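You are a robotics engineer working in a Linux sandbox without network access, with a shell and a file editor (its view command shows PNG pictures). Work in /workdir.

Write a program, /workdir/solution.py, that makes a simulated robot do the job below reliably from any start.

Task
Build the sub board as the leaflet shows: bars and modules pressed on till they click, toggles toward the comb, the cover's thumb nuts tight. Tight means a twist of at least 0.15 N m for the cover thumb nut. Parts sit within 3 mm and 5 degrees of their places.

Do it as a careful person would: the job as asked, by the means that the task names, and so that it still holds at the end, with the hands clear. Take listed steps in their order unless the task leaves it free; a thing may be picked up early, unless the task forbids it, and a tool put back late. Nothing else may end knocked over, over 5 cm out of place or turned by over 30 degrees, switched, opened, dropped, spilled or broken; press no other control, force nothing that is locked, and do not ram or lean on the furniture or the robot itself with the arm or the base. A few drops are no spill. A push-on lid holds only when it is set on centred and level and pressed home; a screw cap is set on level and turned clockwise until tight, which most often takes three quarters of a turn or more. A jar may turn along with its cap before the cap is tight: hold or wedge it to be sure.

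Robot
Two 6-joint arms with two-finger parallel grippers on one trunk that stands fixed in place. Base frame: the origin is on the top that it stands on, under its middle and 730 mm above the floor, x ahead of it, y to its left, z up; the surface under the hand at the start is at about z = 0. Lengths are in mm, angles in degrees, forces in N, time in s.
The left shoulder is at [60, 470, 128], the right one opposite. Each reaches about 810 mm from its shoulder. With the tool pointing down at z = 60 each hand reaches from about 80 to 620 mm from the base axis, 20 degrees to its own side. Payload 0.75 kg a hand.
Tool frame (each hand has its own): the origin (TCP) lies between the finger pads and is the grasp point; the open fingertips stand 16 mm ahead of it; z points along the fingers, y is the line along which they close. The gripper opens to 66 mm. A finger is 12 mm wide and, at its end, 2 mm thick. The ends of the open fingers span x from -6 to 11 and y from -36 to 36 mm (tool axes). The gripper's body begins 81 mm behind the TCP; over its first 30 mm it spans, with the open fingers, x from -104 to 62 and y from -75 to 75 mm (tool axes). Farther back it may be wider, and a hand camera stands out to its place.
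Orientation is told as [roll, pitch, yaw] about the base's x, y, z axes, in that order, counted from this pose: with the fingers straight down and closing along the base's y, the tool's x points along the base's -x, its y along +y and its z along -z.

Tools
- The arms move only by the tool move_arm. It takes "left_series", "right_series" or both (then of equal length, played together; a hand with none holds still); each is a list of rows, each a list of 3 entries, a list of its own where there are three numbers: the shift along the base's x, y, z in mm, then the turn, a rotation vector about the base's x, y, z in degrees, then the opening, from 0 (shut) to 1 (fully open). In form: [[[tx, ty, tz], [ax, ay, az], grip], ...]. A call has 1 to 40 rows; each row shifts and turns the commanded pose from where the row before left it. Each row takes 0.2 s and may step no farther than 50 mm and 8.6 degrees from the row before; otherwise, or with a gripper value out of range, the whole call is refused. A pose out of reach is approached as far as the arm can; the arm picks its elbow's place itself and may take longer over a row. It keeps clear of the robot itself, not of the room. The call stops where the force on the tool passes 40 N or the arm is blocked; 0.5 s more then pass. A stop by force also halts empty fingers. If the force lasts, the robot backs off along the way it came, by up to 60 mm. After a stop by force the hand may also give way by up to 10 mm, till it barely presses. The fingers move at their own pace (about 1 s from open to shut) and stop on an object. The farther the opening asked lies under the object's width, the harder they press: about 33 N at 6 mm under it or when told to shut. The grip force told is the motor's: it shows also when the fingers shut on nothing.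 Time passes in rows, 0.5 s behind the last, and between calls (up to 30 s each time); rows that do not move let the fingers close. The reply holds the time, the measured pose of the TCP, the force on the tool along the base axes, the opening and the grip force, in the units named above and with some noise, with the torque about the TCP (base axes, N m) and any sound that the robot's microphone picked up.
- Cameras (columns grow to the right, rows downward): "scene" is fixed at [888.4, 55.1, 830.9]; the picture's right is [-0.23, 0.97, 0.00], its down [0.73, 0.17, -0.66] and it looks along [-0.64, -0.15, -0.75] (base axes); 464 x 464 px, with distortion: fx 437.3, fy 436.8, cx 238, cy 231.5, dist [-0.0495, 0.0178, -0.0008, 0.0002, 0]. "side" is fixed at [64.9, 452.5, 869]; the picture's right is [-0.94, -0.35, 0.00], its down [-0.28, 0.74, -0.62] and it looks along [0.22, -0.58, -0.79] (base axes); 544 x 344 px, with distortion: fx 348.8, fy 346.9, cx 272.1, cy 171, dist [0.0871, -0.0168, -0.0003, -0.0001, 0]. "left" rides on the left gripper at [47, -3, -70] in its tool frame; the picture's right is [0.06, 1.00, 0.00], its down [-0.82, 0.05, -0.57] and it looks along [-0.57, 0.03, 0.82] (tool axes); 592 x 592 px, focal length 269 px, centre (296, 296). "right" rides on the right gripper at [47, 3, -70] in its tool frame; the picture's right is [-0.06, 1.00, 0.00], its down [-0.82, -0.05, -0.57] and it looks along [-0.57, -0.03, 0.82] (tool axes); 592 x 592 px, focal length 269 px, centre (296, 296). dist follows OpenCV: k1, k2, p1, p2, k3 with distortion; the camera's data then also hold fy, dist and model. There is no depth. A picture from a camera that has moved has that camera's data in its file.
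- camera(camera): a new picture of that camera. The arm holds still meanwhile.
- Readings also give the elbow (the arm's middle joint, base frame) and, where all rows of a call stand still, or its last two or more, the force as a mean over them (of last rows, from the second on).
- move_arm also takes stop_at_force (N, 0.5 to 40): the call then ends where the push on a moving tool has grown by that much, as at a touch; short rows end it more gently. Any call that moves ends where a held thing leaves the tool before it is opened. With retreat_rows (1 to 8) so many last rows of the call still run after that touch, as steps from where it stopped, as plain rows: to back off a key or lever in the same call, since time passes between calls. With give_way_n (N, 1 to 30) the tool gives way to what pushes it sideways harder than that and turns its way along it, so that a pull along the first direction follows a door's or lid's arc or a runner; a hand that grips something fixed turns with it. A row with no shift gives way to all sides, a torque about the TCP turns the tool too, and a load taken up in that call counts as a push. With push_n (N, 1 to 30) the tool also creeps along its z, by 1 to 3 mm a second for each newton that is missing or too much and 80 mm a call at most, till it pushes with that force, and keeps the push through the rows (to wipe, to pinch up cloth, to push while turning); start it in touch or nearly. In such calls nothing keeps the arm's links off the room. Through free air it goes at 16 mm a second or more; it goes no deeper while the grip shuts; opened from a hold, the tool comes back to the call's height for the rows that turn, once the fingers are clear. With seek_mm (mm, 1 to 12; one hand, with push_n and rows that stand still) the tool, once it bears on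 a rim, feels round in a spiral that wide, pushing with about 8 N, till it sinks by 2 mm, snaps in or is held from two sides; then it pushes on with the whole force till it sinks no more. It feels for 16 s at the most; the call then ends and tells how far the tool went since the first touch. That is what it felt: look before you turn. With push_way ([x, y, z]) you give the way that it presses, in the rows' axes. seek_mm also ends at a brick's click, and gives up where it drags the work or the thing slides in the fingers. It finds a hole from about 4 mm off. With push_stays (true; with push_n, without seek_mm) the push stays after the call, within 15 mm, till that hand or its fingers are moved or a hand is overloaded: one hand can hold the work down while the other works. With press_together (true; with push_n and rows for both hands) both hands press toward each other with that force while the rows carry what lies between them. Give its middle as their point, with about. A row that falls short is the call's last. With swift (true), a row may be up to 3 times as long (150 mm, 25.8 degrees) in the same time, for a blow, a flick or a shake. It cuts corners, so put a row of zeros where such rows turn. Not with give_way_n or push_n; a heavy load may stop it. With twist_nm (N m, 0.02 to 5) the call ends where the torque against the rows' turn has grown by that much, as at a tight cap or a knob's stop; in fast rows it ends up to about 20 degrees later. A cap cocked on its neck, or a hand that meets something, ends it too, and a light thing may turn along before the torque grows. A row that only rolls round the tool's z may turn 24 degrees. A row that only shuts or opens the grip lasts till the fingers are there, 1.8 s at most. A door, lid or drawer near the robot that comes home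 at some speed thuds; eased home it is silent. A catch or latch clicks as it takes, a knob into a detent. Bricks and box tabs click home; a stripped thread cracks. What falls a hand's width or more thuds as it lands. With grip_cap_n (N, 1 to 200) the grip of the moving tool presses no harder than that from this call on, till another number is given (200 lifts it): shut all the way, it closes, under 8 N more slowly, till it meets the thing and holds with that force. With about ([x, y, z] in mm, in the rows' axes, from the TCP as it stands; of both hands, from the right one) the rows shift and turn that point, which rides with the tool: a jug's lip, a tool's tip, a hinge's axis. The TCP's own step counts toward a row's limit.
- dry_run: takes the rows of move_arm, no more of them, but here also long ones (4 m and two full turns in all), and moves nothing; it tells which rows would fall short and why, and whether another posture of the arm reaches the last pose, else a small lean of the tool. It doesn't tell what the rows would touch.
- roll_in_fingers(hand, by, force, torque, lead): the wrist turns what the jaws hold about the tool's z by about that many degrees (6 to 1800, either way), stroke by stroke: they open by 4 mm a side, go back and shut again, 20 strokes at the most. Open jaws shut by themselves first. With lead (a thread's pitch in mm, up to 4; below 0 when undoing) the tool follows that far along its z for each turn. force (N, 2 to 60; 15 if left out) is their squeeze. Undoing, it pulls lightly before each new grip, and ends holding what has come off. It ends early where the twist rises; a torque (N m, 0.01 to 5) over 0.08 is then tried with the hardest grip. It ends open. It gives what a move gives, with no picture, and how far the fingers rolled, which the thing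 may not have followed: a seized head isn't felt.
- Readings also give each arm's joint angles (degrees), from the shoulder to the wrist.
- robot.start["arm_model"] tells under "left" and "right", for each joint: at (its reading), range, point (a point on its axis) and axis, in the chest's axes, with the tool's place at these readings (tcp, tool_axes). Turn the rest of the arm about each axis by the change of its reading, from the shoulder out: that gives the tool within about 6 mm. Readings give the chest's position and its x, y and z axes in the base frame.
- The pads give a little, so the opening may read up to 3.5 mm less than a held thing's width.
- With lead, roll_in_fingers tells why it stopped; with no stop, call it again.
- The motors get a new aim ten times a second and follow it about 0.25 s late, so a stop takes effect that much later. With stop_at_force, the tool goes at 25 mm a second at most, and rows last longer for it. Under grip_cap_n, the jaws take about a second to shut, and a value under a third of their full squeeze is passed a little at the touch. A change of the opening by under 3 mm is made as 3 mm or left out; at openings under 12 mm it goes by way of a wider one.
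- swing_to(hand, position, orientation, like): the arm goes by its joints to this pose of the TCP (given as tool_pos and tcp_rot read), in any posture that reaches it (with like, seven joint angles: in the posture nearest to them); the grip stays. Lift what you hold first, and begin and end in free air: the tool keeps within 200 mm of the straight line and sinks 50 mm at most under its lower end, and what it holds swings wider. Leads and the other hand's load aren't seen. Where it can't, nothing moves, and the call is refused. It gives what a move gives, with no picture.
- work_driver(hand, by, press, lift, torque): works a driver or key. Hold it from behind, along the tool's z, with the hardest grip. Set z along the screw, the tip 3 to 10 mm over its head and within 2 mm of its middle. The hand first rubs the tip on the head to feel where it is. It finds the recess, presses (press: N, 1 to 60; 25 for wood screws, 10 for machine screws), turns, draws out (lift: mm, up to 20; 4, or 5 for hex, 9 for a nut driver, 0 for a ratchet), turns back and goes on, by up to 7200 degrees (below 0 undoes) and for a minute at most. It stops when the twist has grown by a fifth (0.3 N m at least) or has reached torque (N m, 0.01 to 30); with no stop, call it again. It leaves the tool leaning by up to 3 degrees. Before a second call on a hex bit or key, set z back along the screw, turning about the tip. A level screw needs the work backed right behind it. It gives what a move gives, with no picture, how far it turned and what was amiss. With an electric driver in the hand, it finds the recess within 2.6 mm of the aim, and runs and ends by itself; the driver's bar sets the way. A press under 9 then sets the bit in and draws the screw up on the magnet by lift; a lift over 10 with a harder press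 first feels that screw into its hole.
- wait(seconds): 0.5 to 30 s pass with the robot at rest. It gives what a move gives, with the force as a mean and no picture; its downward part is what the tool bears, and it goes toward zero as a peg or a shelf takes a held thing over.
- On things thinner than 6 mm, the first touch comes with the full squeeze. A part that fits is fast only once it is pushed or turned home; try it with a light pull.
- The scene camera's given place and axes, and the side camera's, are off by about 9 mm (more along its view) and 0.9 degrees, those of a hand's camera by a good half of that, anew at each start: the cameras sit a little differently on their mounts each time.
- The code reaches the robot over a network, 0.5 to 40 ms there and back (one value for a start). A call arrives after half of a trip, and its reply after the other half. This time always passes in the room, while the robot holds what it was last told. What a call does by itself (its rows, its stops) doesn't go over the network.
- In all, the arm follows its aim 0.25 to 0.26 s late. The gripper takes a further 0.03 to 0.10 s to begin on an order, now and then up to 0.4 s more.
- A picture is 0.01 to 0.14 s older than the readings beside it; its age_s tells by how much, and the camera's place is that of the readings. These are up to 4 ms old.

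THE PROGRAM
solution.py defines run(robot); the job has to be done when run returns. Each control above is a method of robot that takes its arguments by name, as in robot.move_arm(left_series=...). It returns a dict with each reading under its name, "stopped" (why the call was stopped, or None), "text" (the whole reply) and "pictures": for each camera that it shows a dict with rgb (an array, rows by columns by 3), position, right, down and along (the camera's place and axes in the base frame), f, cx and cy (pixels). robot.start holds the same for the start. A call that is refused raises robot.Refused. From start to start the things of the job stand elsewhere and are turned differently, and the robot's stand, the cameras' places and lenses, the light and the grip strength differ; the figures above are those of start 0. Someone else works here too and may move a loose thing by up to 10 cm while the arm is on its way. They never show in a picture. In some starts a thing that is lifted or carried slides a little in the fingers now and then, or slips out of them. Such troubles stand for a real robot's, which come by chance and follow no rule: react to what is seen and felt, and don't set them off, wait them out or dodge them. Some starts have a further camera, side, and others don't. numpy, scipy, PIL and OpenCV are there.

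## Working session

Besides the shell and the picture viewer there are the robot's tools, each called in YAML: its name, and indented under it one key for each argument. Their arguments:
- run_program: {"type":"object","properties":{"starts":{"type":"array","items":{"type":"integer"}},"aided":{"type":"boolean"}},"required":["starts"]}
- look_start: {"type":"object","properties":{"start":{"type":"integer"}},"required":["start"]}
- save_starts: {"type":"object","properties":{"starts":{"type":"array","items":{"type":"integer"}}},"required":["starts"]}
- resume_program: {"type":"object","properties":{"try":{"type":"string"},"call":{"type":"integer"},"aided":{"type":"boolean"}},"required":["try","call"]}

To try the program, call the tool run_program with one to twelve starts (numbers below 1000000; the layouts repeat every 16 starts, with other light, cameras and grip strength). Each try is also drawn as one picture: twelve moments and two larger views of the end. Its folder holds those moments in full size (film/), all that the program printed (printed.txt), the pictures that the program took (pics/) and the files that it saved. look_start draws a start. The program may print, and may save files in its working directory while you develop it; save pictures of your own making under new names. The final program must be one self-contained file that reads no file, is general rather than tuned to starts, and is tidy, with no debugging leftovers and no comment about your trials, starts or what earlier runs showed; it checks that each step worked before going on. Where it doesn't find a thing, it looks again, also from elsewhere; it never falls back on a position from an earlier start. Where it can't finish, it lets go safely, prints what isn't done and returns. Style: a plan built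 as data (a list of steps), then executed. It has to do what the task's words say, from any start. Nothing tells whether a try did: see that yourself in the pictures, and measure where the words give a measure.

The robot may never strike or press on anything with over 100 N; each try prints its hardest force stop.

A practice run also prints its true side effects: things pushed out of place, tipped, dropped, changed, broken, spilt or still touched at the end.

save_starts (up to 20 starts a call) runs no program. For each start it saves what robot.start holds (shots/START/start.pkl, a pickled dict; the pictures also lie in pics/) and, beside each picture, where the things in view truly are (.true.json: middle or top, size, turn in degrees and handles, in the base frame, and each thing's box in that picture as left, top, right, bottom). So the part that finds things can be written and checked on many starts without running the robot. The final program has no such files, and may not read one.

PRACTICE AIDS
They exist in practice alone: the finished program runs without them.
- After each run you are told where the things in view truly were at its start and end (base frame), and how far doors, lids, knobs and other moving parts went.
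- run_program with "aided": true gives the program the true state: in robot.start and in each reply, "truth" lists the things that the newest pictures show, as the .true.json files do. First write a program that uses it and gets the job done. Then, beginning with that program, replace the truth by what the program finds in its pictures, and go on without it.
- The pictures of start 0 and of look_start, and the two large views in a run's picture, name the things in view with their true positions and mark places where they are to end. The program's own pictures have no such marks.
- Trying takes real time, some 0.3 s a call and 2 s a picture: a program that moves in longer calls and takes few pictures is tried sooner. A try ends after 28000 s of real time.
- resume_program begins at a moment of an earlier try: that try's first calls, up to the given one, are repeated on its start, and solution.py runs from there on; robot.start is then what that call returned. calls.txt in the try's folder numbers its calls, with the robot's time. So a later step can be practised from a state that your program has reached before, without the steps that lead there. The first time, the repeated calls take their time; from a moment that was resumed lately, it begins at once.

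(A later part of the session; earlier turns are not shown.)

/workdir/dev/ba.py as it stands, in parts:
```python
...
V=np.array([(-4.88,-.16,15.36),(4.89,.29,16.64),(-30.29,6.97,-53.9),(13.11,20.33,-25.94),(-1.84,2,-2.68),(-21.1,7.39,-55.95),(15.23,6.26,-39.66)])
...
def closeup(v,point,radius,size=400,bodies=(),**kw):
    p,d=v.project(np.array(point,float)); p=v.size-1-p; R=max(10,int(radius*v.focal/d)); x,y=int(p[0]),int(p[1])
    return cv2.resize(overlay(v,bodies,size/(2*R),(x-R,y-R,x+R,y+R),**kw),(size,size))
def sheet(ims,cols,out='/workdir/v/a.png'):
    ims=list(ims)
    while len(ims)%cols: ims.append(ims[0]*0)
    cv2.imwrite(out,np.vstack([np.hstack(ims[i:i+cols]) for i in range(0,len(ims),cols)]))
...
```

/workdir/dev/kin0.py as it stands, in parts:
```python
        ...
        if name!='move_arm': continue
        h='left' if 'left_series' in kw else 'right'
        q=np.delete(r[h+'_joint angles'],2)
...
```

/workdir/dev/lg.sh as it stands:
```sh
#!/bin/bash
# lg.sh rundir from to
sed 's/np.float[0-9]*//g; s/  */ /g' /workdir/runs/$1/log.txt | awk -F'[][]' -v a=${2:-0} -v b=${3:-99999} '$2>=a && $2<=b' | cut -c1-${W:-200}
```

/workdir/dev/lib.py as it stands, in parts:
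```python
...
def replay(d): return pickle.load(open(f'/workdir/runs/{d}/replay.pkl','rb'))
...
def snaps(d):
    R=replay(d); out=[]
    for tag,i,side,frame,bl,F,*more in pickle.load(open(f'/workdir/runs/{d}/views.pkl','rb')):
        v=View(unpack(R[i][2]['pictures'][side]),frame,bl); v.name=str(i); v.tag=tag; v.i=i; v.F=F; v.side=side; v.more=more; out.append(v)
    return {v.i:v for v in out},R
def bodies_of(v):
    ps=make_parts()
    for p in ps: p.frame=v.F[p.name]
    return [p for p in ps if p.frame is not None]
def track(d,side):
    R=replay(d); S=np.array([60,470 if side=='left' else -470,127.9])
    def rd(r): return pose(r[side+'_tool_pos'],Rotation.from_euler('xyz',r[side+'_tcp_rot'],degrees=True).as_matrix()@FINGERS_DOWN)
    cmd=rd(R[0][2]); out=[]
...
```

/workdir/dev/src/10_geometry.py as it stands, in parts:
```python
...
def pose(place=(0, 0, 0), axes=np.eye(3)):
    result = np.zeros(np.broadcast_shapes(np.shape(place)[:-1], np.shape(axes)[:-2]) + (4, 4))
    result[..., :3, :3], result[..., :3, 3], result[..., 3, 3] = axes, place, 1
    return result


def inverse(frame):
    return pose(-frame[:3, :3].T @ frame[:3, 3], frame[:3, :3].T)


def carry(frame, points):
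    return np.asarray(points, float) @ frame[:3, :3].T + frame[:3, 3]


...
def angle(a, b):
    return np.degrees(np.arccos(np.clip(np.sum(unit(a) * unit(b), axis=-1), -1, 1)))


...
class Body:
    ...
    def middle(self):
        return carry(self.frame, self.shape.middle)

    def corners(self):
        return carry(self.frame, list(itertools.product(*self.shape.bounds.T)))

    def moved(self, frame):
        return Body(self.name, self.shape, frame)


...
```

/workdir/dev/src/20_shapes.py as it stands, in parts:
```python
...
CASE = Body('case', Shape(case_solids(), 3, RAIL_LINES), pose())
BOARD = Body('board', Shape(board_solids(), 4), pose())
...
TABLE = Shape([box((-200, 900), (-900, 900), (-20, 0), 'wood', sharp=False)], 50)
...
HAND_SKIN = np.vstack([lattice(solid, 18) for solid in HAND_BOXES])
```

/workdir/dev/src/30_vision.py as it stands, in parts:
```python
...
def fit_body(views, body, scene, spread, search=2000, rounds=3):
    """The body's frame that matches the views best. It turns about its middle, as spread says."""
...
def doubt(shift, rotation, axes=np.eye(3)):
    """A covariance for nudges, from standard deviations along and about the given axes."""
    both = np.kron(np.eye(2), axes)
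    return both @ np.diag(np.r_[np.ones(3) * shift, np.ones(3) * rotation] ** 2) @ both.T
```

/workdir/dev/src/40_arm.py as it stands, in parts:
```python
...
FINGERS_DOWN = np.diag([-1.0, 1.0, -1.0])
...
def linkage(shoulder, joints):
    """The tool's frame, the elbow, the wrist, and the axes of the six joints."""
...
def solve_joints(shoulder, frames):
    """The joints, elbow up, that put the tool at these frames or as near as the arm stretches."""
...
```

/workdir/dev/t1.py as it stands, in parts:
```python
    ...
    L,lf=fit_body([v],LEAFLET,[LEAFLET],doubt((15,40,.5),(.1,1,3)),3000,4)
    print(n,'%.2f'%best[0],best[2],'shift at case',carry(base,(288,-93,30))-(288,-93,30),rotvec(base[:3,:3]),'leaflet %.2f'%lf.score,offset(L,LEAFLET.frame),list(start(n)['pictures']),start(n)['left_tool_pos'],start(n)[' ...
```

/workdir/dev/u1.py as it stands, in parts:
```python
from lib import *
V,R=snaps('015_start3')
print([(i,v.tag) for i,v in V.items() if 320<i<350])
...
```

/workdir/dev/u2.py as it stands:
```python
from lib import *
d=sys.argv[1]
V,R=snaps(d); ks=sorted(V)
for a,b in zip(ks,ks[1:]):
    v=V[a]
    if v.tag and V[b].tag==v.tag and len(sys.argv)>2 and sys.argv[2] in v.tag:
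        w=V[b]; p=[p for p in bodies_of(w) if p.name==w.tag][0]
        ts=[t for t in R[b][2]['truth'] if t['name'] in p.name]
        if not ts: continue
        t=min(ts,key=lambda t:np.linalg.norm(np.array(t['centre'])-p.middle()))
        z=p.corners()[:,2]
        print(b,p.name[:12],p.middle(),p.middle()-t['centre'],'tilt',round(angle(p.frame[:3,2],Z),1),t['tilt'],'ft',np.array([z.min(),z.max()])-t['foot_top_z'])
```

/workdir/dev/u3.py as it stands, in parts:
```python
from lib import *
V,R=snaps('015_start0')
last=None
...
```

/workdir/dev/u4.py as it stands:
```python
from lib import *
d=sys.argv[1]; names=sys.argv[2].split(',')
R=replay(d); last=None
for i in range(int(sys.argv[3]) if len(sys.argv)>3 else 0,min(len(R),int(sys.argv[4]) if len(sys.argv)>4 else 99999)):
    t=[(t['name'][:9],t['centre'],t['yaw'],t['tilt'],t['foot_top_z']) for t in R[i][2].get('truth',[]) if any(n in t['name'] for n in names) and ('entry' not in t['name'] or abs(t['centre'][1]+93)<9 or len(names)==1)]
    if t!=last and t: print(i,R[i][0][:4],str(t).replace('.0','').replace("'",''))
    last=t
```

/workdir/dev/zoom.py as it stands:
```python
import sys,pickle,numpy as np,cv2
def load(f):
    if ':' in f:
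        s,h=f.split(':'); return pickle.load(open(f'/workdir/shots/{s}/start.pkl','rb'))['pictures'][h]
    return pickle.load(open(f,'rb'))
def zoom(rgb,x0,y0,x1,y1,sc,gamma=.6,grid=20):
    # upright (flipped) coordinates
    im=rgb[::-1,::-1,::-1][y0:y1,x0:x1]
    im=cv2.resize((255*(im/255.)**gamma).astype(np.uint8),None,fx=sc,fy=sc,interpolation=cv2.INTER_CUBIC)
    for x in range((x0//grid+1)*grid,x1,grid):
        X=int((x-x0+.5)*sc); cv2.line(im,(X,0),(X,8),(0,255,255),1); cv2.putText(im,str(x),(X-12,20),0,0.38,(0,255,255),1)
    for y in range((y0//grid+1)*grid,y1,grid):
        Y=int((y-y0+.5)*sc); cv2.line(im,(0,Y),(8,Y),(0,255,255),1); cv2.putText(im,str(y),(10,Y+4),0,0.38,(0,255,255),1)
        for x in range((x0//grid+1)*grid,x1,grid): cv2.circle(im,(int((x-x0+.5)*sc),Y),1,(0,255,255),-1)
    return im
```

```bash
cd /workdir/dev; cat > u6.py <<'E'
from lib import *
R=replay('017_start3'); S=np.array([60,-470,127.9])
def segd(P,a,b):
    t=np.clip((P-a)@(b-a)/((b-a)@(b-a)),0,1); return np.linalg.norm(P-a-t[:,None]*(b-a),axis=1)
for i in (253,263,273,283,293,303,313):
    r=R[i][2]; T=pose(r['right_tool_pos'],Rotation.from_euler('xyz',r['right_tcp_rot'],degrees=True).as_matrix()@FINGERS_DOWN)
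    q=solve_joints(S,T); _,el,wr,_=linkage(S,q)
    P=carry(T,HAND_SKIN); d=segd(P,S,el); k=d.argmin(); d2=segd(P,S*[1,1,0],S); k2=d2.argmin()
    print(i,q,'upper',d[k].round(),HAND_SKIN[k],P[k],'base',d2[k2].round(),HAND_SKIN[k2],P[k2], 'axis',segd(carry(T,np.outer(np.linspace(-200,0,30),Z)),S,el).min().round())
for d in ('015_start0','015_start3'):
  R=replay(d)
  for i,(n,kw,r) in enumerate(R):
    if 'body' in r.get('text','') or 'itself' in r.get('text',''):
        side='left' if 'left_series' in kw else 'right'
        T=pose(r[side+'_tool_pos'],Rotation.from_euler('xyz',r[side+'_tcp_rot'],degrees=True).as_matrix()@FINGERS_DOWN)
        P=carry(T,HAND_SKIN); d_=np.hypot(P[:,0],P[:,1]); k=d_.argmin()
        print(d,i,side,r[side+'_tool_pos'],r[side+'_tcp_rot'],d_[k].round(),HAND_SKIN[k],P[k],[l[:200] for l in r['text'].splitlines() if not l.startswith(('left','right','chest','time','stops'))])
E
python3 u6.py | cut -c1-420 | head -30; python3 u4.py 015_start0 breaker,switch,blank 860 872 | cut -c1-700
```

```text
253 [ 53.27 -33.34 152.88   9.83  61.86  28.45] upper 89.0 [ 24. -75. -78.] [ 134.23 -422.03  136.93] base 89.0 [ 24. -75. -78.] [ 134.23 -422.03  136.93] axis 145.0
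263 [ 67.27 -19.92 151.47  -0.06  58.86 -40.73] upper 100.0 [ 24.  75. -78.] [  57.21 -370.49  123.81] base 100.0 [ 24.  75. -78.] [  57.21 -370.49  123.81] axis 157.0
273 [ 70.35 -24.1  149.65  -3.35  66.53 142.83] upper 81.0 [-104.  -25.  -81.] [ 127.77 -433.33  158.5 ] base 83.0 [-104.  -25.  -81.] [ 127.77 -433.33  158.5 ] axis 147.0
283 [ 55.09 -34.34 150.96   8.97  65.74  31.34] upper 89.0 [ 24. -75. -78.] [ 130.95 -420.5   150.19] base 89.0 [ 24. -75. -78.] [ 130.95 -420.5   150.19] axis 145.0
293 [ 53.55 -33.89 150.39   9.46  66.79  29.82] upper 92.0 [ 24. -75. -78.] [ 133.6  -421.25  152.19] base 92.0 [ 24. -75. -78.] [ 133.6  -421.25  152.19] axis 145.0
303 [ 64.39 -29.19 155.02   1.21  56.81  14.31] upper 79.0 [ 62. -18. -83.] [  93.73 -398.04  129.83] base 79.0 [ 62. -18. -66.] [  93.12 -398.61  112.85] axis 144.0
313 [ 70.99 -15.2  151.88  -4.48  56.37  -4.06] upper 98.0 [ 62.  18. -66.] [  88.3  -381.41   98.47] base 93.0 [ 62.  18. -66.] [  88.3  -381.41   98.47] axis 161.0
015_start0 178 left [69.0, 8.2, 284.5] [23.1, 10.4, -146.3] 2.0 [ -30.   38. -173.] [  0.05   1.79 450.26] []
015_start0 180 left [69.6, 8.9, 284.2] [23.0, 10.5, -146.3] 2.0 [ -30.   38. -173.] [  0.57   2.07 449.91] []
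015_start0 181 left [69.7, 9.0, 284.2] [23.0, 10.5, -146.3] 2.0 [ -30.   38. -173.] [  0.67   2.17 449.91] []
015_start0 182 left [71.4, 11.6, 283.1] [22.9, 10.8, -146.2] 3.0 [ -44.8   25.  -135. ] [ -2.46  -2.34 406.42] []
015_start0 183 left [71.5, 11.7, 283.3] [22.9, 10.8, -146.2] 3.0 [ -44.8   25.  -135. ] [ -2.36  -2.24 406.62] []
015_start0 228 left [61.9, -2.9, 277.2] [23.1, 7.4, -145.6] 3.0 [ -30.    22.8 -156. ] [ -1.58   2.4  424.5 ] []
015_start0 230 left [62.8, -1.6, 277.2] [23.0, 7.8, -146.0] 4.0 [ -30.    22.8 -156. ] [ -1.35   3.34 424.22] []
015_start0 231 left [62.8, -0.1, 276.2] [22.8, 8.0, -146.0] 4.0 [ -30.   38. -173.] [  0.17  -3.73 444.54] []
015_start0 232 left [62.8, 0.0, 276.2] [22.8, 8.0, -146.0] 4.0 [ -30.   38. -173.] [  0.17  -3.63 444.54] []
015_start0 233 left [62.8, 0.1, 276.3] [22.8, 8.0, -146.0] 4.0 [ -30.   38. -173.] [  0.17  -3.53 444.64] []
015_start0 295 left [76.1, 46.8, 289.5] [22.7, 19.2, -152.1] 15.0 [-59.6  25.  -81. ] [ -2.    14.72 349.58] []
015_start0 297 left [77.8, 40.7, 287.7] [23.4, 17.6, -151.1] 9.0 [-59.6  25.  -81. ] [  1.3    9.01 350.  ] []
015_start0 298 left [78.6, 37.5, 284.7] [23.3, 16.5, -150.4] 6.0 [-59.6  25.  -81. ] [  3.61   5.34 348.58] []
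015_start0 299 left [79.0, 36.1, 284.4] [23.4, 16.2, -150.4] 6.0 [-59.6  25.  -81. ] [  4.24   4.24 348.69] []
015_start0 300 left [79.0, 36.0, 284.4] [23.4, 16.2, -150.4] 6.0 [-59.6  25.  -81. ] [  4.24   4.14 348.69] []
015_start0 1039 right [190.1, -378.7, 49.1] [-1.5, -0.1, 75.3] 330.0 [-104.   25. -135.] [ 188.84 -271.09  183.58] []
015_start0 1048 right [188.9, -378.8, 55.1] [-3.6, -0.7, 75.4] 327.0 [-104.   25. -135.] [ 182.36 -271.31  189.52] []
015_start0 1049 right [188.8, -378.9, 55.0] [-3.6, -0.7, 75.5] 327.0 [-104.   25. -135.] [ 182.07 -271.43  189.42] []
015_start3 108 right [201.9, -475.0, 76.4] [3.9, 5.3, -49.0] 459.0 [ 62.  18. -66.] [ 175.63 -424.25  148.91] []
015_start3 109 right [201.4, -475.0, 75.8] [3.8, 5.3, -49.0] 459.0 [ 62.  18. -66.] [ 175.22 -424.17  148.29] []
015_start3 118 right [200.4, -475.4, 79.8] [2.8, 5.3, -49.9] 458.0 [ 62.  18. -66.] [ 175.9  -423.39  152.04] []
015_start3 119 right [200.3, -475.4, 79.0] [2.8, 5.3, -49.9] 458.0 [ 62.  18. -66.] [ 175.8  -423.39  151.24] []
015_start3 125 right [210.8, -477.2, 76.1] [4.7, 18.5, -44.0] 482.0 [ 62.  18. -66.] [ 192.56 -442.17  159.55] []
860 move [(main swit, [288, -18, 62], -90, 5, [21, 104]), (earth lea, [288, -54, 62], -90, 5, [21, 103]), (twenty fi, [288, -82, 61], -90, 2, [21, 101]), (twenty am, [288, -117, 61], -90, 3, [21, 101]), (twenty am, [288, -100, 61], -90, 3, [21, 101]), (ten amp b, [288, -137, 63], -93, 3, [23, 103]), (six amp b, [263, 215, 55], -90, 0, [15, 95]), (blank mod, [448, 37, 51], -90, 0, [15, 87])]
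862 move [(main swit, [288, -18, 62], -90, 5, [21, 104]), (earth lea, [288, -54, 62], -90, 5, [21, 103]), (twenty fi, [288, -82, 61], -90, 2, [21, 101]), (twenty am, [288, -117, 61], -90, 3, [21, 101]), (twenty am, [288, -100, 61], -90, 3, [21, 101]), (ten amp b, [288, -137, 63], -93, 3, [22, 103]), (six amp b, [263, 215, 55], -90, 0, [15, 95]), (blank mod, [448, 37, 51], -90, 0, [15, 87])]
865 move [(main swit, [287, -18, 62], -90, 5, [21, 104]), (earth lea, [288, -54, 62], -90, 5, [21, 103]), (twenty fi, [288, -82, 61], -90, 2, [21, 101]), (twenty am, [288, -117, 61], -90, 3, [21, 101]), (twenty am, [288, -100, 61], -90, 3, [21, 101]), (ten amp b, [288, -139, 61], -92, 0, [21, 101]), (six amp b, [263, 215, 55], -90, 0, [15, 95]), (blank mod, [448, 37, 51], -90, 0, [15, 87])]
868 move [(main swit, [287, -18, 62], -90, 5, [21, 104]), (earth lea, [288, -54, 62], -90, 5, [21, 103]), (twenty fi, [288, -82, 61], -90, 2, [21, 101]), (twenty am, [288, -117, 61], -90, 3, [21, 101]), (twenty am, [288, -100, 61], -90, 3, [21, 101]), (ten amp b, [287, -138, 61], -92, 2, [20, 102]), (six amp b, [263, 215, 55], -90, 0, [15, 95]), (blank mod, [448, 37, 51], -90, 0, [15, 87])]
869 move [(main swit, [287, -18, 62], -90, 5, [21, 104]), (earth lea, [288, -54, 62], -90, 5, [21, 103]), (twenty fi, [288, -82, 61], -90, 2, [21, 101]), (twenty am, [288, -117, 61], -90, 3, [21, 101]), (twenty am, [288, -100, 61], -90, 3, [21, 101]), (ten amp b, [287, -139, 61], -92, 1, [20, 102]), (six amp b, [263, 215, 55], -90, 0, [15, 95]), (blank mod, [448, 37, 51], -90, 0, [15, 87])]
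```

View /workdir/start0/pics/000_scene.png

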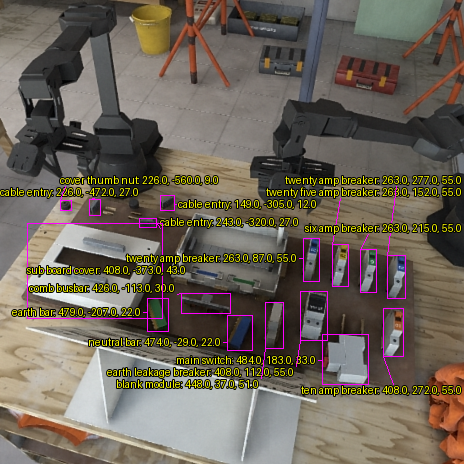

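```bash
cd /workdir/dev; W=190 ./lg.sh 015_start0 505 640 | cut -c1-190; python3 u4.py 015_start0 "main sw" 505 600 | cut -c1-200
```

```text
[505] examine main switch [((0.62), (0.76))] [0.62] [ 0.82 0.84 -0.42 -0.09 -0.11 0.09]
[508] descent [ 0.57 -0.13 0.67 -0. 0.18 0.07] [-0.2 0.7 3.9]
[509] grip 44.40 45 [ 1.01 0.3 2.23 0.24 -0.19 -0.13] [-0.34 -0.36 -1.56 -0.25 0.37 0.2 ]
[511] in hand main switch 0.66 242.22 [-0.17 0.38 -0.06 -0.36 -0.14 0.19] [0.06 0.06 0.12 0.13 0.11 0.11]
[513] in hand main switch 0.69 201.33 [ 0.08 -0.14 -0.11 0.11 0.01 0.03] [0.07 0.07 0.13 0.11 0.15 0.13]
[516] in hand main switch 0.70 207.92 [-0.01 -0.05 0.12 0.05 0.03 -0.06] [0.08 0.07 0.13 0.11 0.16 0.12]
[520] lined up 4 [ 0.19 0.04 1.13 -0.04 -0.05 0.2 ]
[521] sunk [ 0.11 -1.79 -6.52 -0.55 0.24 0.12] [-0.8 -0.4 10.2]
[522] bear [ 0.33 -1.3 -6.33 -0.65 0.24 0.13] [-3. -6.7 9.1] [-0.11 0.83 -0.36 0.09 0.33 -0.44] False
[523] bear [ 0.27 -1.44 -6.14 -0.45 0.14 0.12] [-1.8 -4. 12.4] [-0.18 1.23 -0.27 0.04 0.73 -0.58] False
[524] bear [ 0.23 -1.45 -5.87 -0.15 -0.05 0. ] [-0.4 -0.6 15.4] [-0.21 1.37 0.24 -0.06 0.65 -0.58] False
[525] bear [-0.25 -0.95 -3.66 -0.06 -0.05 -0.19] [ 4.3 9.2 20.6] [-0.2 1.49 0.43 -0.1 0.92 -0.36] True
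[526] in hand main switch 0.72 201.42 [ 1.8 -0.07 3.17 0.07 1.61 0.08] [0.08 0.07 0.14 0.11 0.16 0.13]
[526] by vision [ 0.01 -0.69 0.66 -1.6 -0.03 0.14]
[531] RESULT main switch 0.76 [-0.07 -0.8 0.79 -1.59 -0.14 0.2 ] [([288.0, -21.0, 61.0], -90.0, 2)]
[531] CHECKPOINT main switch
[531] LEG earth leakage breaker left (0, -0.0, 62) False [120. -80. 0.] 0.08
[536] examine earth leakage breaker [((0.54), (0.74))] [0.61] [ 0.04 -0.18 -0.6 0.08 0.08 -0.16]
[539] descent [-0.55 -0.15 0.48 -0.24 -0.06 0.07] [ 0.7 -1.1 3.5]
[540] grip 44.40 45 [-0.15 -0.8 1.95 -0.33 -0.06 0.09] [-0.39 0.62 -1.47 0.1 0. -0.01]
[542] in hand earth leakage breaker 0.74 237.57 [ 0.24 -0.09 -0.21 0.13 -0.17 -0.18] [0.06 0.06 0.12 0.1 0.14 0.11]
[542] travel left -9.58 [123.66 -80.08 100.84]
[544] in hand earth leakage breaker 0.60 225.90 [-0.25 0.17 0.02 -0.13 -0.11 -0.13] [0.06 0.06 0.13 0.14 0.11 0.12]
[546] set down [ 0.84 0.55 -0.15 0.17 -0.07 0.03] [ 0.1 -11.1 12. ]
[549] LEG earth leakage breaker right (0, -0.0, 62) True [288. -57. 21.] 0.00
[552] travel right -466.25 [122.5 -80. 103. ]
[555] examine earth leakage breaker [((0.61), (0.71))] [0.63] [-0.38 -0.24 -0.16 0.03 -0.13 -0.07]
[558] descent [ 0.92 0.9 1.36 -0. 0.21 0.07] [0.9 1.8 2.5]
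[559] grip 44.40 45 [ 1.02 0.8 1.46 -0.02 0.21 -0.33] [-0.1 0.1 -0.1 0.01 0. 0.4 ]
[561] in hand earth leakage breaker 0.63 224.06 [ 0.15 -0.13 -0.38 0.12 -0.12 0.21] [0.06 0.06 0.13 0.14 0.11 0.12]
[563] in hand earth leakage breaker 0.70 200.48 [ 0.05 -0.08 0.07 0.08 0.06 -0.03] [0.07 0.06 0.13 0.11 0.14 0.12]
[566] in hand earth leakage breaker 0.69 191.53 [-0.04 -0.02 -0. 0.02 -0.01 -0.05] [0.07 0.07 0.13 0.12 0.15 0.12]
[573] lined up 6 [-0.04 0.76 1.56 0.15 -0.04 0.1 ]
[574] sunk [ 0.09 -0.12 -4.71 -0.06 0.16 -0.18] [ 1. 0.7 10.2]
[575] bear [ 0.32 0.24 -3.88 -0.36 0.26 -0.17] [-0.5 -1.9 10.8] [ 0.06 0.67 -0.25 -0.12 -0.03 0.17] False
[576] bear [ 0.32 0.24 -3.68 -0.36 0.26 -0.17] [-0.7 0. 15.1] [ 0.02 1.3 -0.58 -0.07 0.55 0.25] False
[577] bear [-0.01 -0.38 -2.72 0.24 0.07 -0.19] [-3.6 -6.4 15.3] [-0.08 1.3 -0.03 0.1 0.26 0.26] False
[578] bear [-0.17 -0.38 -2.33 0.25 -0.03 -0.09] [-2.6 -4.6 19.7] [-0.11 1.4 0.47 0.16 0. 0.27] False
[579] bear [-0.23 -0.18 -0.53 0.35 -0.12 0.01] [ 2.6 3.6 19.6] [-0.11 1.36 0.92 0.2 -0.2 0.23] True
[580] in hand earth leakage breaker 0.68 183.29 [-0.02 -0.06 -0.11 0.05 -0.04 -0.02] [0.07 0.07 0.14 0.12 0.15 0.13]
[580] by vision [ 0.11 -0.2 1.01 -0.25 -0.05 -0.02]
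[585] RESULT earth leakage breaker 0.73 [ 0.02 -0.17 0.62 -0.45 0. -0.03] [([288.0, -57.0, 61.0], -90.0, 0)]
[585] CHECKPOINT earth leakage breaker
[585] LEG twenty five amp breaker left (0, -1.0, 62) False [120. -80. 0.] 0.10
[590] examine twenty five amp breaker [((0.65), (0.78))] [0.67] [ 0.25 0.14 -0.44 -0.02 0.07 -0.03]
[593] descent [-0.01 -0.69 -0.25 -0.06 0. -0.4 ] [ 0.4 -1. 2.7]
[594] grip 44.20 45 [ 0.09 -0.69 -0.15 -0.06 0. -0.4 ] [-0.1 0. -0.1 -0. -0. -0. ]
[596] in hand twenty five amp breaker 0.79 185.56 [-0.25 0.27 -0.05 -0.15 0.03 0.27] [0.07 0.08 0.19 0.12 0.16 0.13]
[596] travel left -12.74 [122.54 -80.06 103.1 ]
[598] in hand twenty five amp breaker 0.62 192.87 [-0.28 0.02 0.09 -0.04 -0.18 -0.11] [0.08 0.07 0.19 0.16 0.15 0.14]
[600] set down [ 0.86 -0.2 -0.34 0.16 -0.12 0.01] [ 0.1 -1.4 8.4]
[603] LEG twenty five amp breaker right (0, -1.0, 62) True [288. -84. 21.] 0.00
[606] travel right -466.36 [123.5 -80. 103. ]
[609] examine twenty five amp breaker [((0.39), (0.73))] [0.32] [-0.51 -0.06 -0.37 -0.13 -0.01 -0.05]
[612] descent [ 0.04 -1.27 0.05 0.11 0.14 0.02] [1.1 2.1 3.6]
[613] grip 44.20 45 [-0.35 -0.58 1.37 0.11 0.14 0.02] [ 0.39 -0.68 -1.32 0. -0. -0. ]
[615] in hand twenty five amp breaker 0.68 205.01 [-0.01 0.15 -0.55 -0.2 -0.09 0.1 ] [0.07 0.07 0.16 0.15 0.11 0.12]
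[617] in hand twenty five amp breaker 0.66 158.25 [-0.05 0.08 -0.06 -0.03 -0.01 0.04] [0.08 0.09 0.18 0.15 0.17 0.14]
[620] in hand twenty five amp breaker 0.63 137.17 [-0.47 0.09 -0.12 -0.1 -0.46 0.11] [0.08 0.12 0.19 0.26 0.18 0.17]
[626] lined up 6 [-0.24 0.71 0.32 -0.16 -0.15 -0.06]
[627] sunk [-1.37 0.73 -5.23 -0.06 0.25 0.16] [-0.7 -2.2 9.4]
[628] bear [-1.31 0.45 -4.72 -0.16 0.25 0.17] [-2.4 -6.3 10.9] [ 0.32 0.35 0.26 0.2 -0.75 -0.34] False
[629] bear [-1.11 0.45 -4.02 -0.16 0.25 0.17] [-1.9 -5.4 13.7] [ 0.38 0.74 0.19 0.31 -0.35 -0.44] False
[630] bear [-1.08 0.47 -3.53 -0.06 0.15 0.16] [-1.6 -4.5 15.1] [ 0.47 1.05 0.29 0.39 -0.17 -0.51] False
[631] bear [-1.14 0.29 -3.14 0.05 0.06 0.16] [-1.5 -4.6 19.1] [ 0.55 1.26 0.57 0.44 -0.19 -0.56] False
[632] bear [-0.51 0.19 -2.55 0.05 -0.04 0.16] [-0.9 -4.5 19.6] [ 0.61 1.49 0.78 0.41 -0.18 -0.62] False
[633] bear [-0.05 0.02 -0.17 0.26 -0.24 0.15] [ 2. -0.6 22.1] [ 0.63 1.43 1.07 0.33 -0.23 -0.69] True
[634] in hand twenty five amp breaker 0.70 107.88 [ 0.08 -0.07 -0.34 0.08 -0. 0. ] [0.1 0.25 0.21 0.42 0.21 0.21]
[634] by vision [-0.12 -0.17 0.68 -0.29 0.27 -0.14]
[639] RESULT twenty five amp breaker 0.76 [-0.04 0.4 0.48 0.2 0.27 0.07] [([288.0, -84.0, 61.0], -90.0, 0)]
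[639] CHECKPOINT twenty five amp breaker
[639] LEG first twenty amp breaker left (0, -1.0, 62) False [120. -80. 0.] 0.16
505 came [(main swit, [120, -240, 40], 150, 0, [0, 80])]
510 move [(main swit, [122, -240, 73], 150, 0, [33, 113])]
512 move [(main swit, [290, -27, 157], -90, 0, [117, 197])]
514 move [(main swit, [287, -25, 145], -90, 0, [106, 185])]
515 move [(main swit, [288, -24, 78], -90, 0, [38, 118])]
517 move [(main swit, [288, -23, 67], -90, 1, [27, 108])]
518 move [(main swit, [288, -23, 66], -90, 1, [26, 106])]
520 move [(main swit, [288, -22, 65], -90, 1, [25, 105])]
521 move [(main swit, [288, -21, 64], -90, 1, [24, 105])]
522 move [(main swit, [288, -21, 64], -90, 1, [23, 104])]
524 move [(main swit, [288, -21, 63], -90, 2, [23, 104])]
525 move [(main swit, [288, -21, 61], -90, 2, [21, 102])]
574 move [(main swit, [288, -21, 61], -90, 1, [21, 102])]
577 move [(main swit, [288, -22, 61], -90, 1, [21, 101])]
578 move [(main swit, [288, -22, 61], -90, 0, [21, 101])]
579 move [(main swit, [288, -22, 61], -90, 1, [21, 101])]
```

```bash
cd /workdir/dev; sed -n '/^def overlay/,/^class Par/p' ba.py | head -60; python3 u2.py 015_start0 bar | cut -c1-150 | head -40
```

```text
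def overlay(v,bodies,sc=1,crop=None,gamma=.7,flip=True,showblind=False,scene=None,r=.7):
    im=(255*(np.clip(v.rgb,0,255)/255)**gamma).astype(np.uint8)[:,:,::-1].copy()
    if showblind:
        g=np.mgrid[0:im.shape[0],0:im.shape[1]].reshape(2,-1).T[:,::-1].astype(float); m=np.isfinite(v.blind_depth(g)).reshape(im.shape[:2]).astype(np.uint8)
        im[(cv2.dilate(m,np.ones((3,3),np.uint8))-m)>0]=(255,0,255)
    pts=[v.project(carry(b.frame,seen_edges(v,b,scene or bodies,5000).points))[0] for b in bodies]
    H,W=im.shape[:2]
    if flip: im=im[::-1,::-1]; pts=[np.array([W-1,H-1])-p for p in pts]
    x0,y0,x1,y1=crop or (0,0,W,H)
    pad=600; im=cv2.copyMakeBorder(np.ascontiguousarray(im),pad,pad,pad,pad,0)[y0+pad:y1+pad,x0+pad:x1+pad]
    im=cv2.resize(im,None,fx=sc,fy=sc,interpolation=cv2.INTER_CUBIC)
    for i,P in enumerate(pts):
        for p in P: cv2.circle(im,tuple(np.int32(((p-[x0,y0]+.5)*sc-.5)*16)),int(16*r),[(0,0,255),(0,255,0),(255,0,255),(0,255,255),(255,255,0)][i%5],-1,cv2.LINE_AA,4)
    cv2.putText(im,getattr(v,'name','').split('/')[-1][:4],(3,14),0,.5,(0,255,255),1)
    return im
def closeup(v,point,radius,size=400,bodies=(),**kw):
    p,d=v.project(np.array(point,float)); p=v.size-1-p; R=max(10,int(radius*v.focal/d)); x,y=int(p[0]),int(p[1])
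    return cv2.resize(overlay(v,bodies,size/(2*R),(x-R,y-R,x+R,y+R),**kw),(size,size))
def sheet(ims,cols,out='/workdir/v/a.png'):
    ims=list(ims)
    while len(ims)%cols: ims.append(ims[0]*0)
    cv2.imwrite(out,np.vstack([np.hstack(ims[i:i+cols]) for i in range(0,len(ims),cols)]))
class Par(dict):
161 earth bar [ 119.63 -239.61   34.24] [-0.37 -0.61 -0.76] tilt 89.7 89 ft [-0.7  -0.82]
179 earth bar [ 81.39   3.25 271.12] [ 1.39 -0.75  0.12] tilt 66.1 66 ft [ 0.39 -0.16]
211 earth bar [ 121.71 -241.02   36.89] [-0.29  0.98 -1.11] tilt 90.1 89 ft [-0.25 -1.97]
229 earth bar [ 73.26  -7.45 262.54] [ 0.26 -0.45 -0.46] tilt 65.9 66 ft [ 0.37 -1.28]
260 earth bar [ 122.14 -240.96   37.69] [-0.86  1.04 -2.31] tilt 89.9 90 ft [-1.29 -2.32]
278 earth bar [120.41 202.03  61.26] [ 0.41  0.03 -1.74] tilt 89.7 90 ft [-0.54 -1.94]
296 earth bar [ 87.56  43.09 282.87] [ 0.56  0.09 -1.13] tilt 67.9 67 ft [-1.05 -1.22]
325 earth bar [ 121.02 -241.76   37.75] [ 0.02  0.24 -0.25] tilt 90.1 90 ft [-0.27 -1.23]
344 earth bar [119.24 199.84  60.51] [ 0.24  0.84 -1.49] tilt 90.0 90 ft [-0.26 -1.72]
362 earth bar [ 120.84 -242.48   52.88] [-0.16 -0.48 -0.12] tilt 1.1 2 ft [ 0.19 -0.42]
382 earth bar [350.57 -51.26  58.4 ] [ 0.57  1.74 -0.6 ] tilt 0.5 3 ft [ 1.02 -2.23]
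384 earth bar [348.75 -51.21  47.78] [-0.25  1.79 -0.22] tilt 0.1 3 ft [ 1.64 -2.09]
394 earth bar [348.2  -49.16  30.8 ] [ 0.2   1.84 -1.2 ] tilt 0.0 0 ft [-1.32 -1.07]
411 neutral bar [ 120.41 -238.26   64.59] [-0.59 -0.26  1.59] tilt 89.8 90 ft [1.82 0.36]
431 neutral bar [ 120.78 -161.48   43.72] [ 0.78 -0.48 -1.28] tilt 0.2 0 ft [-1.48 -1.08]
449 neutral bar [ 350.71 -137.52   55.58] [0.71 0.48 0.58] tilt 0.2 2 ft [ 2.38 -0.22]
451 neutral bar [ 348.7  -136.07   47.16] [ 0.7   1.93 -0.84] tilt 0.3 3 ft [ 0.91 -2.59]
459 neutral bar [ 347.81 -134.74   30.8 ] [-0.19  2.26 -1.2 ] tilt 0.3 0 ft [-1.47 -0.92]
990 comb busbar [ 242.92 -110.84  125.65] [-0.08  0.16 -0.35] tilt 0.3 0 ft [-0.99 -0.71]
992 comb busbar [ 244.61 -111.41   92.75] [-0.39 -0.41 -0.25] tilt 0.2 1 ft [ 0.19 -1.68]
1003 comb busbar [ 243.92 -110.42   72.79] [ 0.92 -1.42 -2.21] tilt 0.3 0 ft [-1.81 -1.61]
```

```bash
cd /workdir/dev; cat > u7.py <<'E'
from lib import *
d=sys.argv[1]; V,R=snaps(d); ims=[]
for i in map(int,sys.argv[3].split(',')):
    v=V[i]; ks=sorted(V); w=V[ks[min(ks.index(i)+1,len(ks)-1)]]
    p=[p for p in bodies_of(v) if sys.argv[2] in p.name]; p=[q for q in p if q.name==v.tag] or p; p=p[0]
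    r=float(sys.argv[4]) if len(sys.argv)>4 else p.shape.radius*1.2
    ims+= [closeup(v,p.middle(),r,480,[p]), closeup(v,p.middle(),r,480,[])]
sheet(ims[::2]+ims[1::2],len(ims)//2)
E
python3 u7.py 015_start0 "earth bar" 382,394,399
```

```text
(no output)
```

View /workdir/v/a.png

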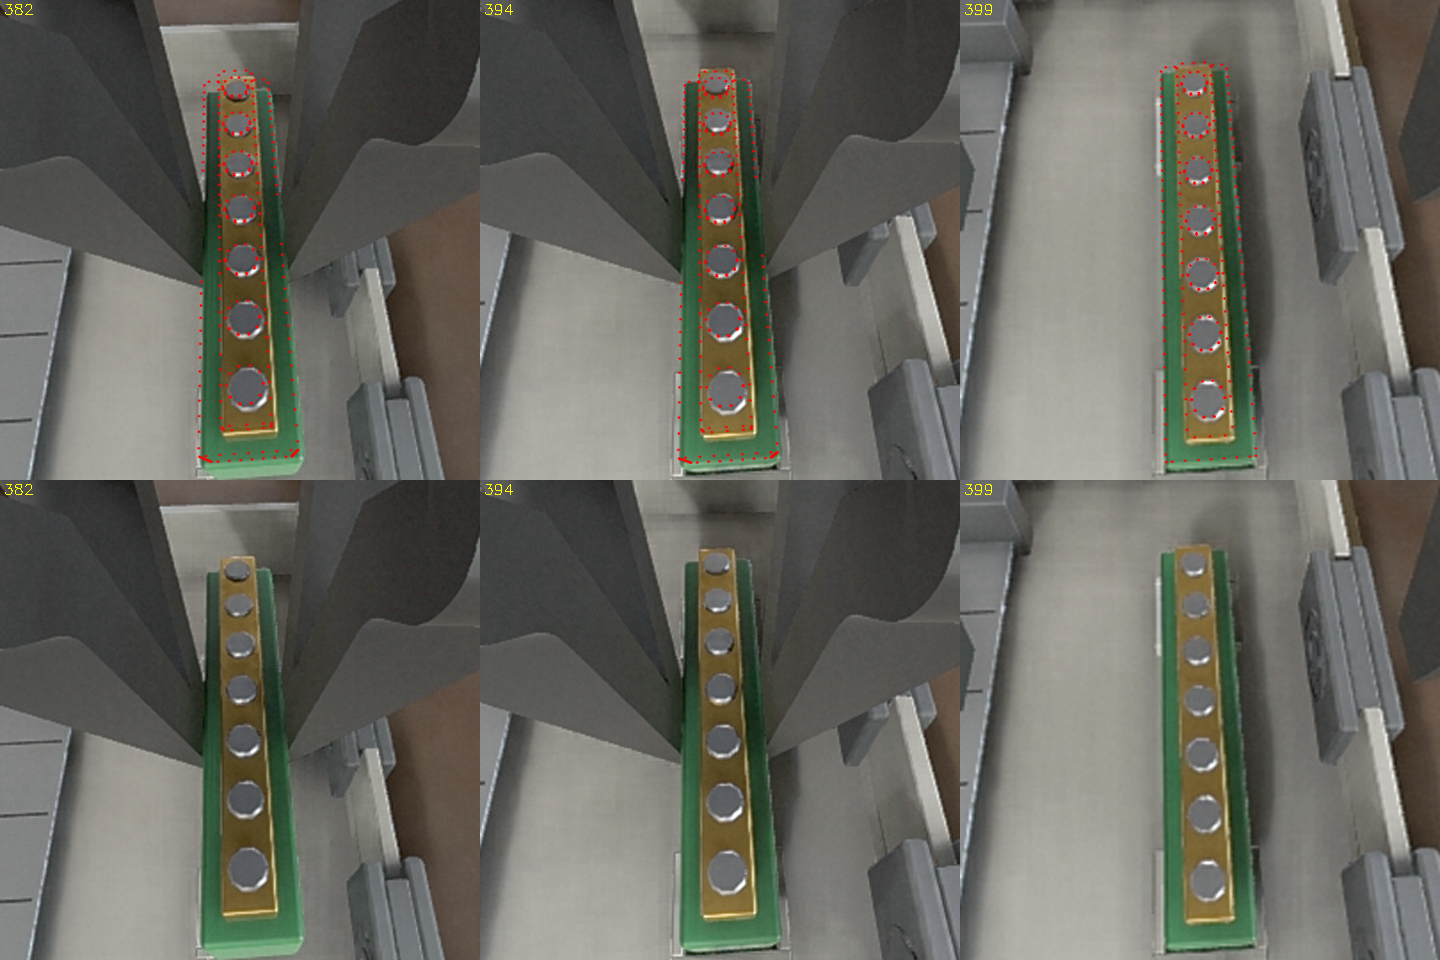

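```bash
cd /workdir/dev; cat > h1.py <<'E'
# in-hand fit harness: fit each in-hand view from the recorded estimate, compare with truth
from lib import *
def cases(runs,names):
    for d in runs:
        V,R=snaps(d)
        for i,v in V.items():
            if not v.tag or not any(n in v.tag for n in names): continue
            p=[p for p in bodies_of(v) if p.name==v.tag][0]
            ts=[t for t in R[i][2]['truth'] if t['name'] in p.name]
            if not ts: continue
            t=min(ts,key=lambda t:np.linalg.norm(np.array(t['centre'])-p.middle()))
            if np.linalg.norm(np.array(t['centre'])-p.middle())>8 or not v.more[1]: continue
            yield d,i,v,p,t
def err(p,frame,t):
    b=p.moved(frame); z=b.corners()[:,2]
    return np.r_[b.middle()-t['centre'],angle(frame[:3,2],Z)-t['tilt']]
if __name__=='__main__':
  for name in sys.argv[1].split(','):
    E=[]
    for d,i,v,p,t in cases(['015_start0','015_start3','017_start3'],[name]):
        tool=v.frame@inverse(v.more[0]); sc=[CASE,BOARD]+[b for b in bodies_of(v) if b.name!=p.name]+[Body('t',TABLE,pose())]
        f,fit=fit_body([v],p,sc,doubt((2.5,.4,2.5),(.7,5,.7),tool[:3,:3]),1500)
        e=err(p,f,t); E.append(np.r_[tool[:3,:3].T@e[:3],e[3],fit.score])
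        if len(sys.argv)>2: print(d[2:],i,round(fit.score,2),'before',err(p,p.frame,t),'after',e,t['tilt'],np.sqrt(np.diag(fit.spread)))
    E=np.array(E); print(name,len(E),'mean',E.mean(0),'sd',E.std(0))
E
python3 h1.py "th bar,al bar" v | cut -c1-170; python3 h1.py "entry,comb,nut,board cover,amp,switch"
```

```text
5_start0 159 0.75 before [-0.33  0.14 -0.32 -0.07] after [-0.25 -0.01 -0.89  0.42] 90 [0.05 0.05 0.15 0.41 0.38 0.12]
5_start0 161 0.77 before [-0.37 -0.61 -0.76  0.74] after [-0.35  1.24 -1.31  1.1 ] 89 [0.06 0.06 0.16 0.32 0.5  0.12]
5_start0 177 0.59 before [-0.2  -0.2  -0.21  0.2 ] after [-0.23 -0.19  0.42  0.73] 90 [0.13 0.25 0.17 0.31 0.41 0.24]
5_start0 179 0.54 before [ 1.39 -0.75  0.12  0.08] after [ 0.43 -0.04 -0.45 -0.26] 66 [0.1  0.17 0.26 0.23 0.29 0.36]
5_start0 209 0.67 before [ 0.47 -0.24 -2.33 -0.3 ] after [ 0.31 -0.67 -1.62  0.09] 90 [0.08 0.07 0.24 0.56 0.47 0.14]
5_start0 211 0.75 before [-0.29  0.98 -1.11  1.06] after [ 0.31  0.56 -1.32  1.5 ] 89 [0.06 0.08 0.23 0.41 0.57 0.13]
5_start0 227 0.61 before [ 0.72  0.95 -0.14  0.73] after [0.45 0.32 0.55 1.09] 90 [0.13 0.24 0.16 0.28 0.41 0.23]
5_start0 229 0.56 before [ 0.26 -0.45 -0.46 -0.08] after [ 0.16  0.13 -0.72 -0.63] 66 [0.1  0.18 0.25 0.23 0.3  0.36]
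5_start0 258 0.64 before [ 0.24  0.25 -1.68  0.03] after [ 0.26  0.95 -2.   -0.35] 90 [0.07 0.09 0.24 0.46 0.56 0.14]
5_start0 260 0.7 before [-0.86  1.04 -2.31 -0.13] after [-0.56  0.76 -2.64 -0.46] 90 [0.07 0.08 0.23 0.42 0.57 0.13]
5_start0 276 0.52 before [-0.36 -0.1  -1.02  0.08] after [-0.23 -0.78 -0.88  0.04] 90 [0.13 0.25 0.23 0.42 0.41 0.24]
5_start0 278 0.63 before [ 0.41  0.03 -1.74 -0.27] after [-0.04  0.15 -1.64 -0.32] 90 [0.11 0.14 0.25 0.21 0.21 0.39]
5_start0 294 0.41 before [ 2.95  0.07 -1.97  4.52] after [ 0.96 -0.36 -0.5   0.8 ] 90 [0.12 0.12 0.22 0.22 0.22 0.37]
5_start0 296 0.43 before [ 0.56  0.09 -1.13  0.95] after [ 0.62  0.39 -1.81  0.58] 67 [0.1  0.14 0.22 0.22 0.25 0.28]
5_start0 323 0.76 before [ 0.41  1.19 -0.02  0.48] after [ 0.66  0.79 -0.5   0.4 ] 90 [0.14 0.25 0.38 0.7  0.64 0.14]
5_start0 325 0.69 before [ 0.02  0.24 -0.25  0.06] after [-0.02  1.08 -2.42 -0.46] 90 [0.08 0.26 0.41 0.84 0.6  0.16]
5_start0 342 0.52 before [-0.1   0.25 -1.48 -0.37] after [-0.08 -0.4  -1.7  -0.5 ] 90 [0.14 0.27 0.25 0.45 0.42 0.26]
5_start0 344 0.59 before [ 0.24  0.84 -1.49 -0.04] after [-0.1   0.71 -1.54 -0.16] 90 [0.11 0.16 0.27 0.24 0.21 0.41]
5_start0 360 0.46 before [ 0.71  0.52 -0.81  0.04] after [0.57 0.19 0.21 0.04] 90 [0.12 0.16 0.23 0.28 0.24 0.37]
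5_start0 362 0.51 before [-0.16 -0.48 -0.12 -0.94] after [ 0.11 -1.07 -0.02 -0.32] 2 [0.16 0.23 0.12 0.25 0.35 0.29]
5_start0 380 0.65 before [ 0.17  0.64 -0.12  0.07] after [-0.07  1.86 -0.89  1.58] 4 [0.09 0.1  0.22 0.3  0.46 0.11]
5_start0 382 0.63 before [ 0.57  1.74 -0.6  -2.46] after [ 0.84  1.56 -0.59 -2.46] 3 [0.09 0.09 0.22 0.3  0.46 0.1 ]
5_start0 384 0.63 before [-0.25  1.79 -0.22 -2.94] after [-0.11  1.93 -0.09 -2.9 ] 3 [0.09 0.09 0.2  0.28 0.46 0.1 ]
5_start0 394 0.65 before [ 0.2   1.84 -1.2   0.04] after [0.32 1.7  0.09 1.55] 0 [0.09 0.18 0.27 0.52 0.47 0.11]
5_start3 182 0.79 before [ 0.83 -0.58 -0.27 -0.52] after [ 0.7  -0.55  0.28 -0.54] 91 [0.08 0.12 0.33 0.53 0.58 0.15]
5_start3 184 0.78 before [-0.58 -0.91  0.35 -0.19] after [ 0.2  -0.6  -1.31  0.43] 90 [0.08 0.13 0.32 0.5  0.58 0.15]
5_start3 201 0.62 before [ 0.34 -0.11 -0.66 -0.34] after [ 0.18 -0.95 -0.33 -0.18] 90 [0.11 0.2  0.12 0.21 0.39 0.22]
5_start3 203 0.61 before [ 0.18 -0.72  0.17  0.18] after [ 0.39 -0.48 -1.36  0.18] 66 [0.09 0.13 0.21 0.23 0.27 0.32]
5_start3 226 0.68 before [-0.28  1.17 -2.09  0.02] after [ 0.15 -0.77 -1.33 -0.02] 90 [0.07 0.13 0.19 0.34 0.47 0.13]
5_start3 228 0.72 before [ 0.6  -1.45 -1.67  0.13] after [ 0.21 -1.16 -0.99 -0.01] 90 [0.1  0.09 0.19 0.45 0.34 0.13]
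5_start3 244 0.66 before [ 0.07 -0.21 -0.87  0.46] after [ 0.23 -0.38  0.44  0.27] 89 [0.19 0.13 0.11 0.35 0.25 0.2 ]
5_start3 246 0.52 before [-0.72 -0.03  0.02 -0.42] after [-0.43  0.38 -0.59 -0.18] 91 [0.1  0.13 0.22 0.21 0.2  0.4 ]
5_start3 262 0.48 before [ 0.41  0.26 -2.   -0.34] after [ 0.62  0.26 -0.89 -0.15] 90 [0.12 0.1  0.2  0.18 0.23 0.32]
5_start3 264 0.53 before [-0.52 -0.07 -0.12 -0.75] after [-0.72 -0.3   0.01  0.35] 2 [0.12 0.19 0.11 0.25 0.31 0.22]
5_start3 281 0.67 before [-0.11 -0.47  0.41  0.14] after [-0.06  1.54 -1.57  1.76] 4 [0.1  0.15 0.31 0.39 0.5  0.13]
5_start3 283 0.62 before [ 0.29  1.81 -1.6  -2.66] after [ 0.22  1.12 -1.42 -2.55] 3 [0.1  0.14 0.33 0.41 0.52 0.14]
5_start3 285 0.61 before [-0.04  1.74 -1.06 -2.77] after [-0.23  2.55 -1.6  -1.06] 3 [0.12 0.14 0.31 0.38 0.54 0.16]
5_start3 298 0.57 before [-0.17  1.62 -1.25 -0.83] after [-0.4   1.27  0.89  0.94] 1 [0.12 0.13 0.3  0.37 0.54 0.16]
th bar 38 mean [-0.55 -0.09  0.92  0.01  0.62] sd [0.81 0.38 0.78 1.02 0.1 ]
5_start0 409 0.75 before [ 0.06  0.22  2.49 -0.39] after [-1.99 -0.37 -1.21  0.12] 90 [0.37 0.11 0.27 0.49 0.27 0.19]
5_start0 411 0.78 before [-0.59 -0.26  1.59 -0.16] after [ 0.37  0.65  0.36 -0.27] 90 [0.25 0.1  0.45 0.2  0.28 0.48]
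5_start0 429 0.53 before [ 0.09  1.3  -0.4  -0.26] after [ 0.11  0.   -1.42 -0.24] 90 [0.1  0.11 0.22 0.22 0.18 0.32]
5_start0 431 0.58 before [ 0.78 -0.48 -1.28  0.2 ] after [ 1.2  -0.04 -0.55  0.3 ] 0 [0.21 0.11 0.1  0.31 0.22 0.21]
5_start0 447 0.63 before [ 0.31  0.33 -0.39  0.46] after [0.66 0.22 0.41 2.15] 0 [0.09 0.09 0.2  0.45 0.28 0.11]
5_start0 449 0.65 before [ 0.71  0.48  0.58 -1.8 ] after [ 0.8   1.66 -1.09 -0.82] 2 [0.09 0.09 0.23 0.3  0.46 0.11]
5_start0 451 0.66 before [ 0.7   1.93 -0.84 -2.71] after [ 0.72  1.9  -0.54 -2.28] 3 [0.09 0.09 0.22 0.29 0.46 0.1 ]
5_start0 459 0.65 before [-0.19  2.26 -1.2   0.28] after [-0.03  1.71 -0.59  1.79] 0 [0.09 0.18 0.28 0.54 0.47 0.1 ]
5_start3 313 0.63 before [-0.37 -0.54  0.77  0.31] after [-0.43 -0.99  1.36  0.15] 1 [0.08 0.18 0.22 0.28 0.38 0.13]
5_start3 315 0.55 before [-0.16 -0.43  1.49  0.3 ] after [-0.08  0.56  0.31  0.52] 0 [0.08 0.2  0.26 0.32 0.39 0.14]
5_start3 331 0.69 before [-0.46 -0.19 -0.26  0.33] after [-0.31  1.62 -1.96  3.14] 0 [0.1  0.15 0.29 0.38 0.49 0.13]
5_start3 333 0.6 before [ 0.13 -1.65 -2.05 -2.76] after [-0.57 -1.47 -2.2  -1.92] 3 [0.1  0.14 0.3  0.37 0.51 0.14]
5_start3 335 0.61 before [-0.45 -1.54 -2.35 -3.89] after [-0.7  -1.36 -1.97 -3.56] 4 [0.1  0.14 0.32 0.38 0.51 0.14]
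5_start3 348 0.63 before [-0.09 -1.13 -1.91 -3.97] after [-0.47 -1.35 -1.03 -3.9 ] 4 [0.1  0.13 0.29 0.36 0.5  0.13]
5_start3 350 0.63 before [-0.77 -1.99 -0.74 -3.81] after [-0.43 -2.22 -0.94 -3.41] 4 [0.1  0.14 0.31 0.38 0.5  0.14]
5_start3 362 0.63 before [-0.06 -2.59 -3.14 -3.85] after [-0.26 -2.86 -2.03 -3.54] 4 [0.09 0.13 0.29 0.37 0.5  0.13]
5_start3 364 0.63 before [-0.98 -2.34 -1.6  -3.52] after [-0.7  -3.15 -2.51 -2.91] 4 [0.1  0.14 0.3  0.39 0.51 0.14]
5_start3 376 0.64 before [-0.09 -2.92 -2.07 -3.69] after [-0.13 -3.11 -1.12 -3.42] 4 [0.09 0.13 0.29 0.37 0.5  0.13]
5_start3 378 0.63 before [ 0.06 -3.35 -0.93 -3.83] after [-0.2  -3.21 -1.06 -3.58] 4 [0.09 0.14 0.3  0.38 0.5  0.13]
5_start3 392 0.64 before [-0.33 -2.69 -2.02 -3.88] after [-0.42 -3.   -1.45 -3.67] 4 [0.09 0.13 0.29 0.37 0.5  0.13]
5_start3 394 0.64 before [-1.   -2.65 -2.14 -3.87] after [-1.09 -2.56 -2.22 -3.75] 4 [0.09 0.14 0.3  0.38 0.49 0.13]
5_start3 406 0.64 before [-0.86 -2.51 -2.76 -3.85] after [-0.86 -2.88 -2.44 -3.5 ] 4 [0.09 0.13 0.28 0.37 0.49 0.13]
5_start3 408 0.63 before [-1.08 -3.19 -1.48 -3.79] after [-0.98 -3.41 -1.65 -3.44] 4 [0.09 0.14 0.3  0.38 0.49 0.13]
5_start3 421 0.65 before [-0.84 -2.68 -2.91 -3.81] after [-1.13 -2.92 -2.59 -3.66] 4 [0.09 0.14 0.29 0.37 0.5  0.13]
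al bar 24 mean [-1.72 -0.4   1.05 -1.65  0.64] sd [1.44 0.42 0.96 2.16 0.05]
entry 38 mean [0.03 0.07 0.32 0.27 0.67] sd [0.53 0.47 0.93 0.98 0.05]
comb 4 mean [-0.49 -0.52  1.58  0.71  0.63] sd [0.49 0.5  0.89 0.74 0.07]
nut 14 mean [-0.61 -0.41  1.34  0.91  0.76] sd [0.73 0.48 1.37 2.68 0.07]
board cover 8 mean [ 0.6  -0.33  1.5   0.23  0.55] sd [0.92 0.57 0.97 0.7  0.07]
amp 33 mean [ 0.07  0.31  0.08 -0.07  0.67] sd [0.69 0.79 0.62 0.9  0.08]
switch 7 mean [-0.31 -0.06 -0.07  0.06  0.7 ] sd [0.57 0.42 0.56 0.28 0.04]
```

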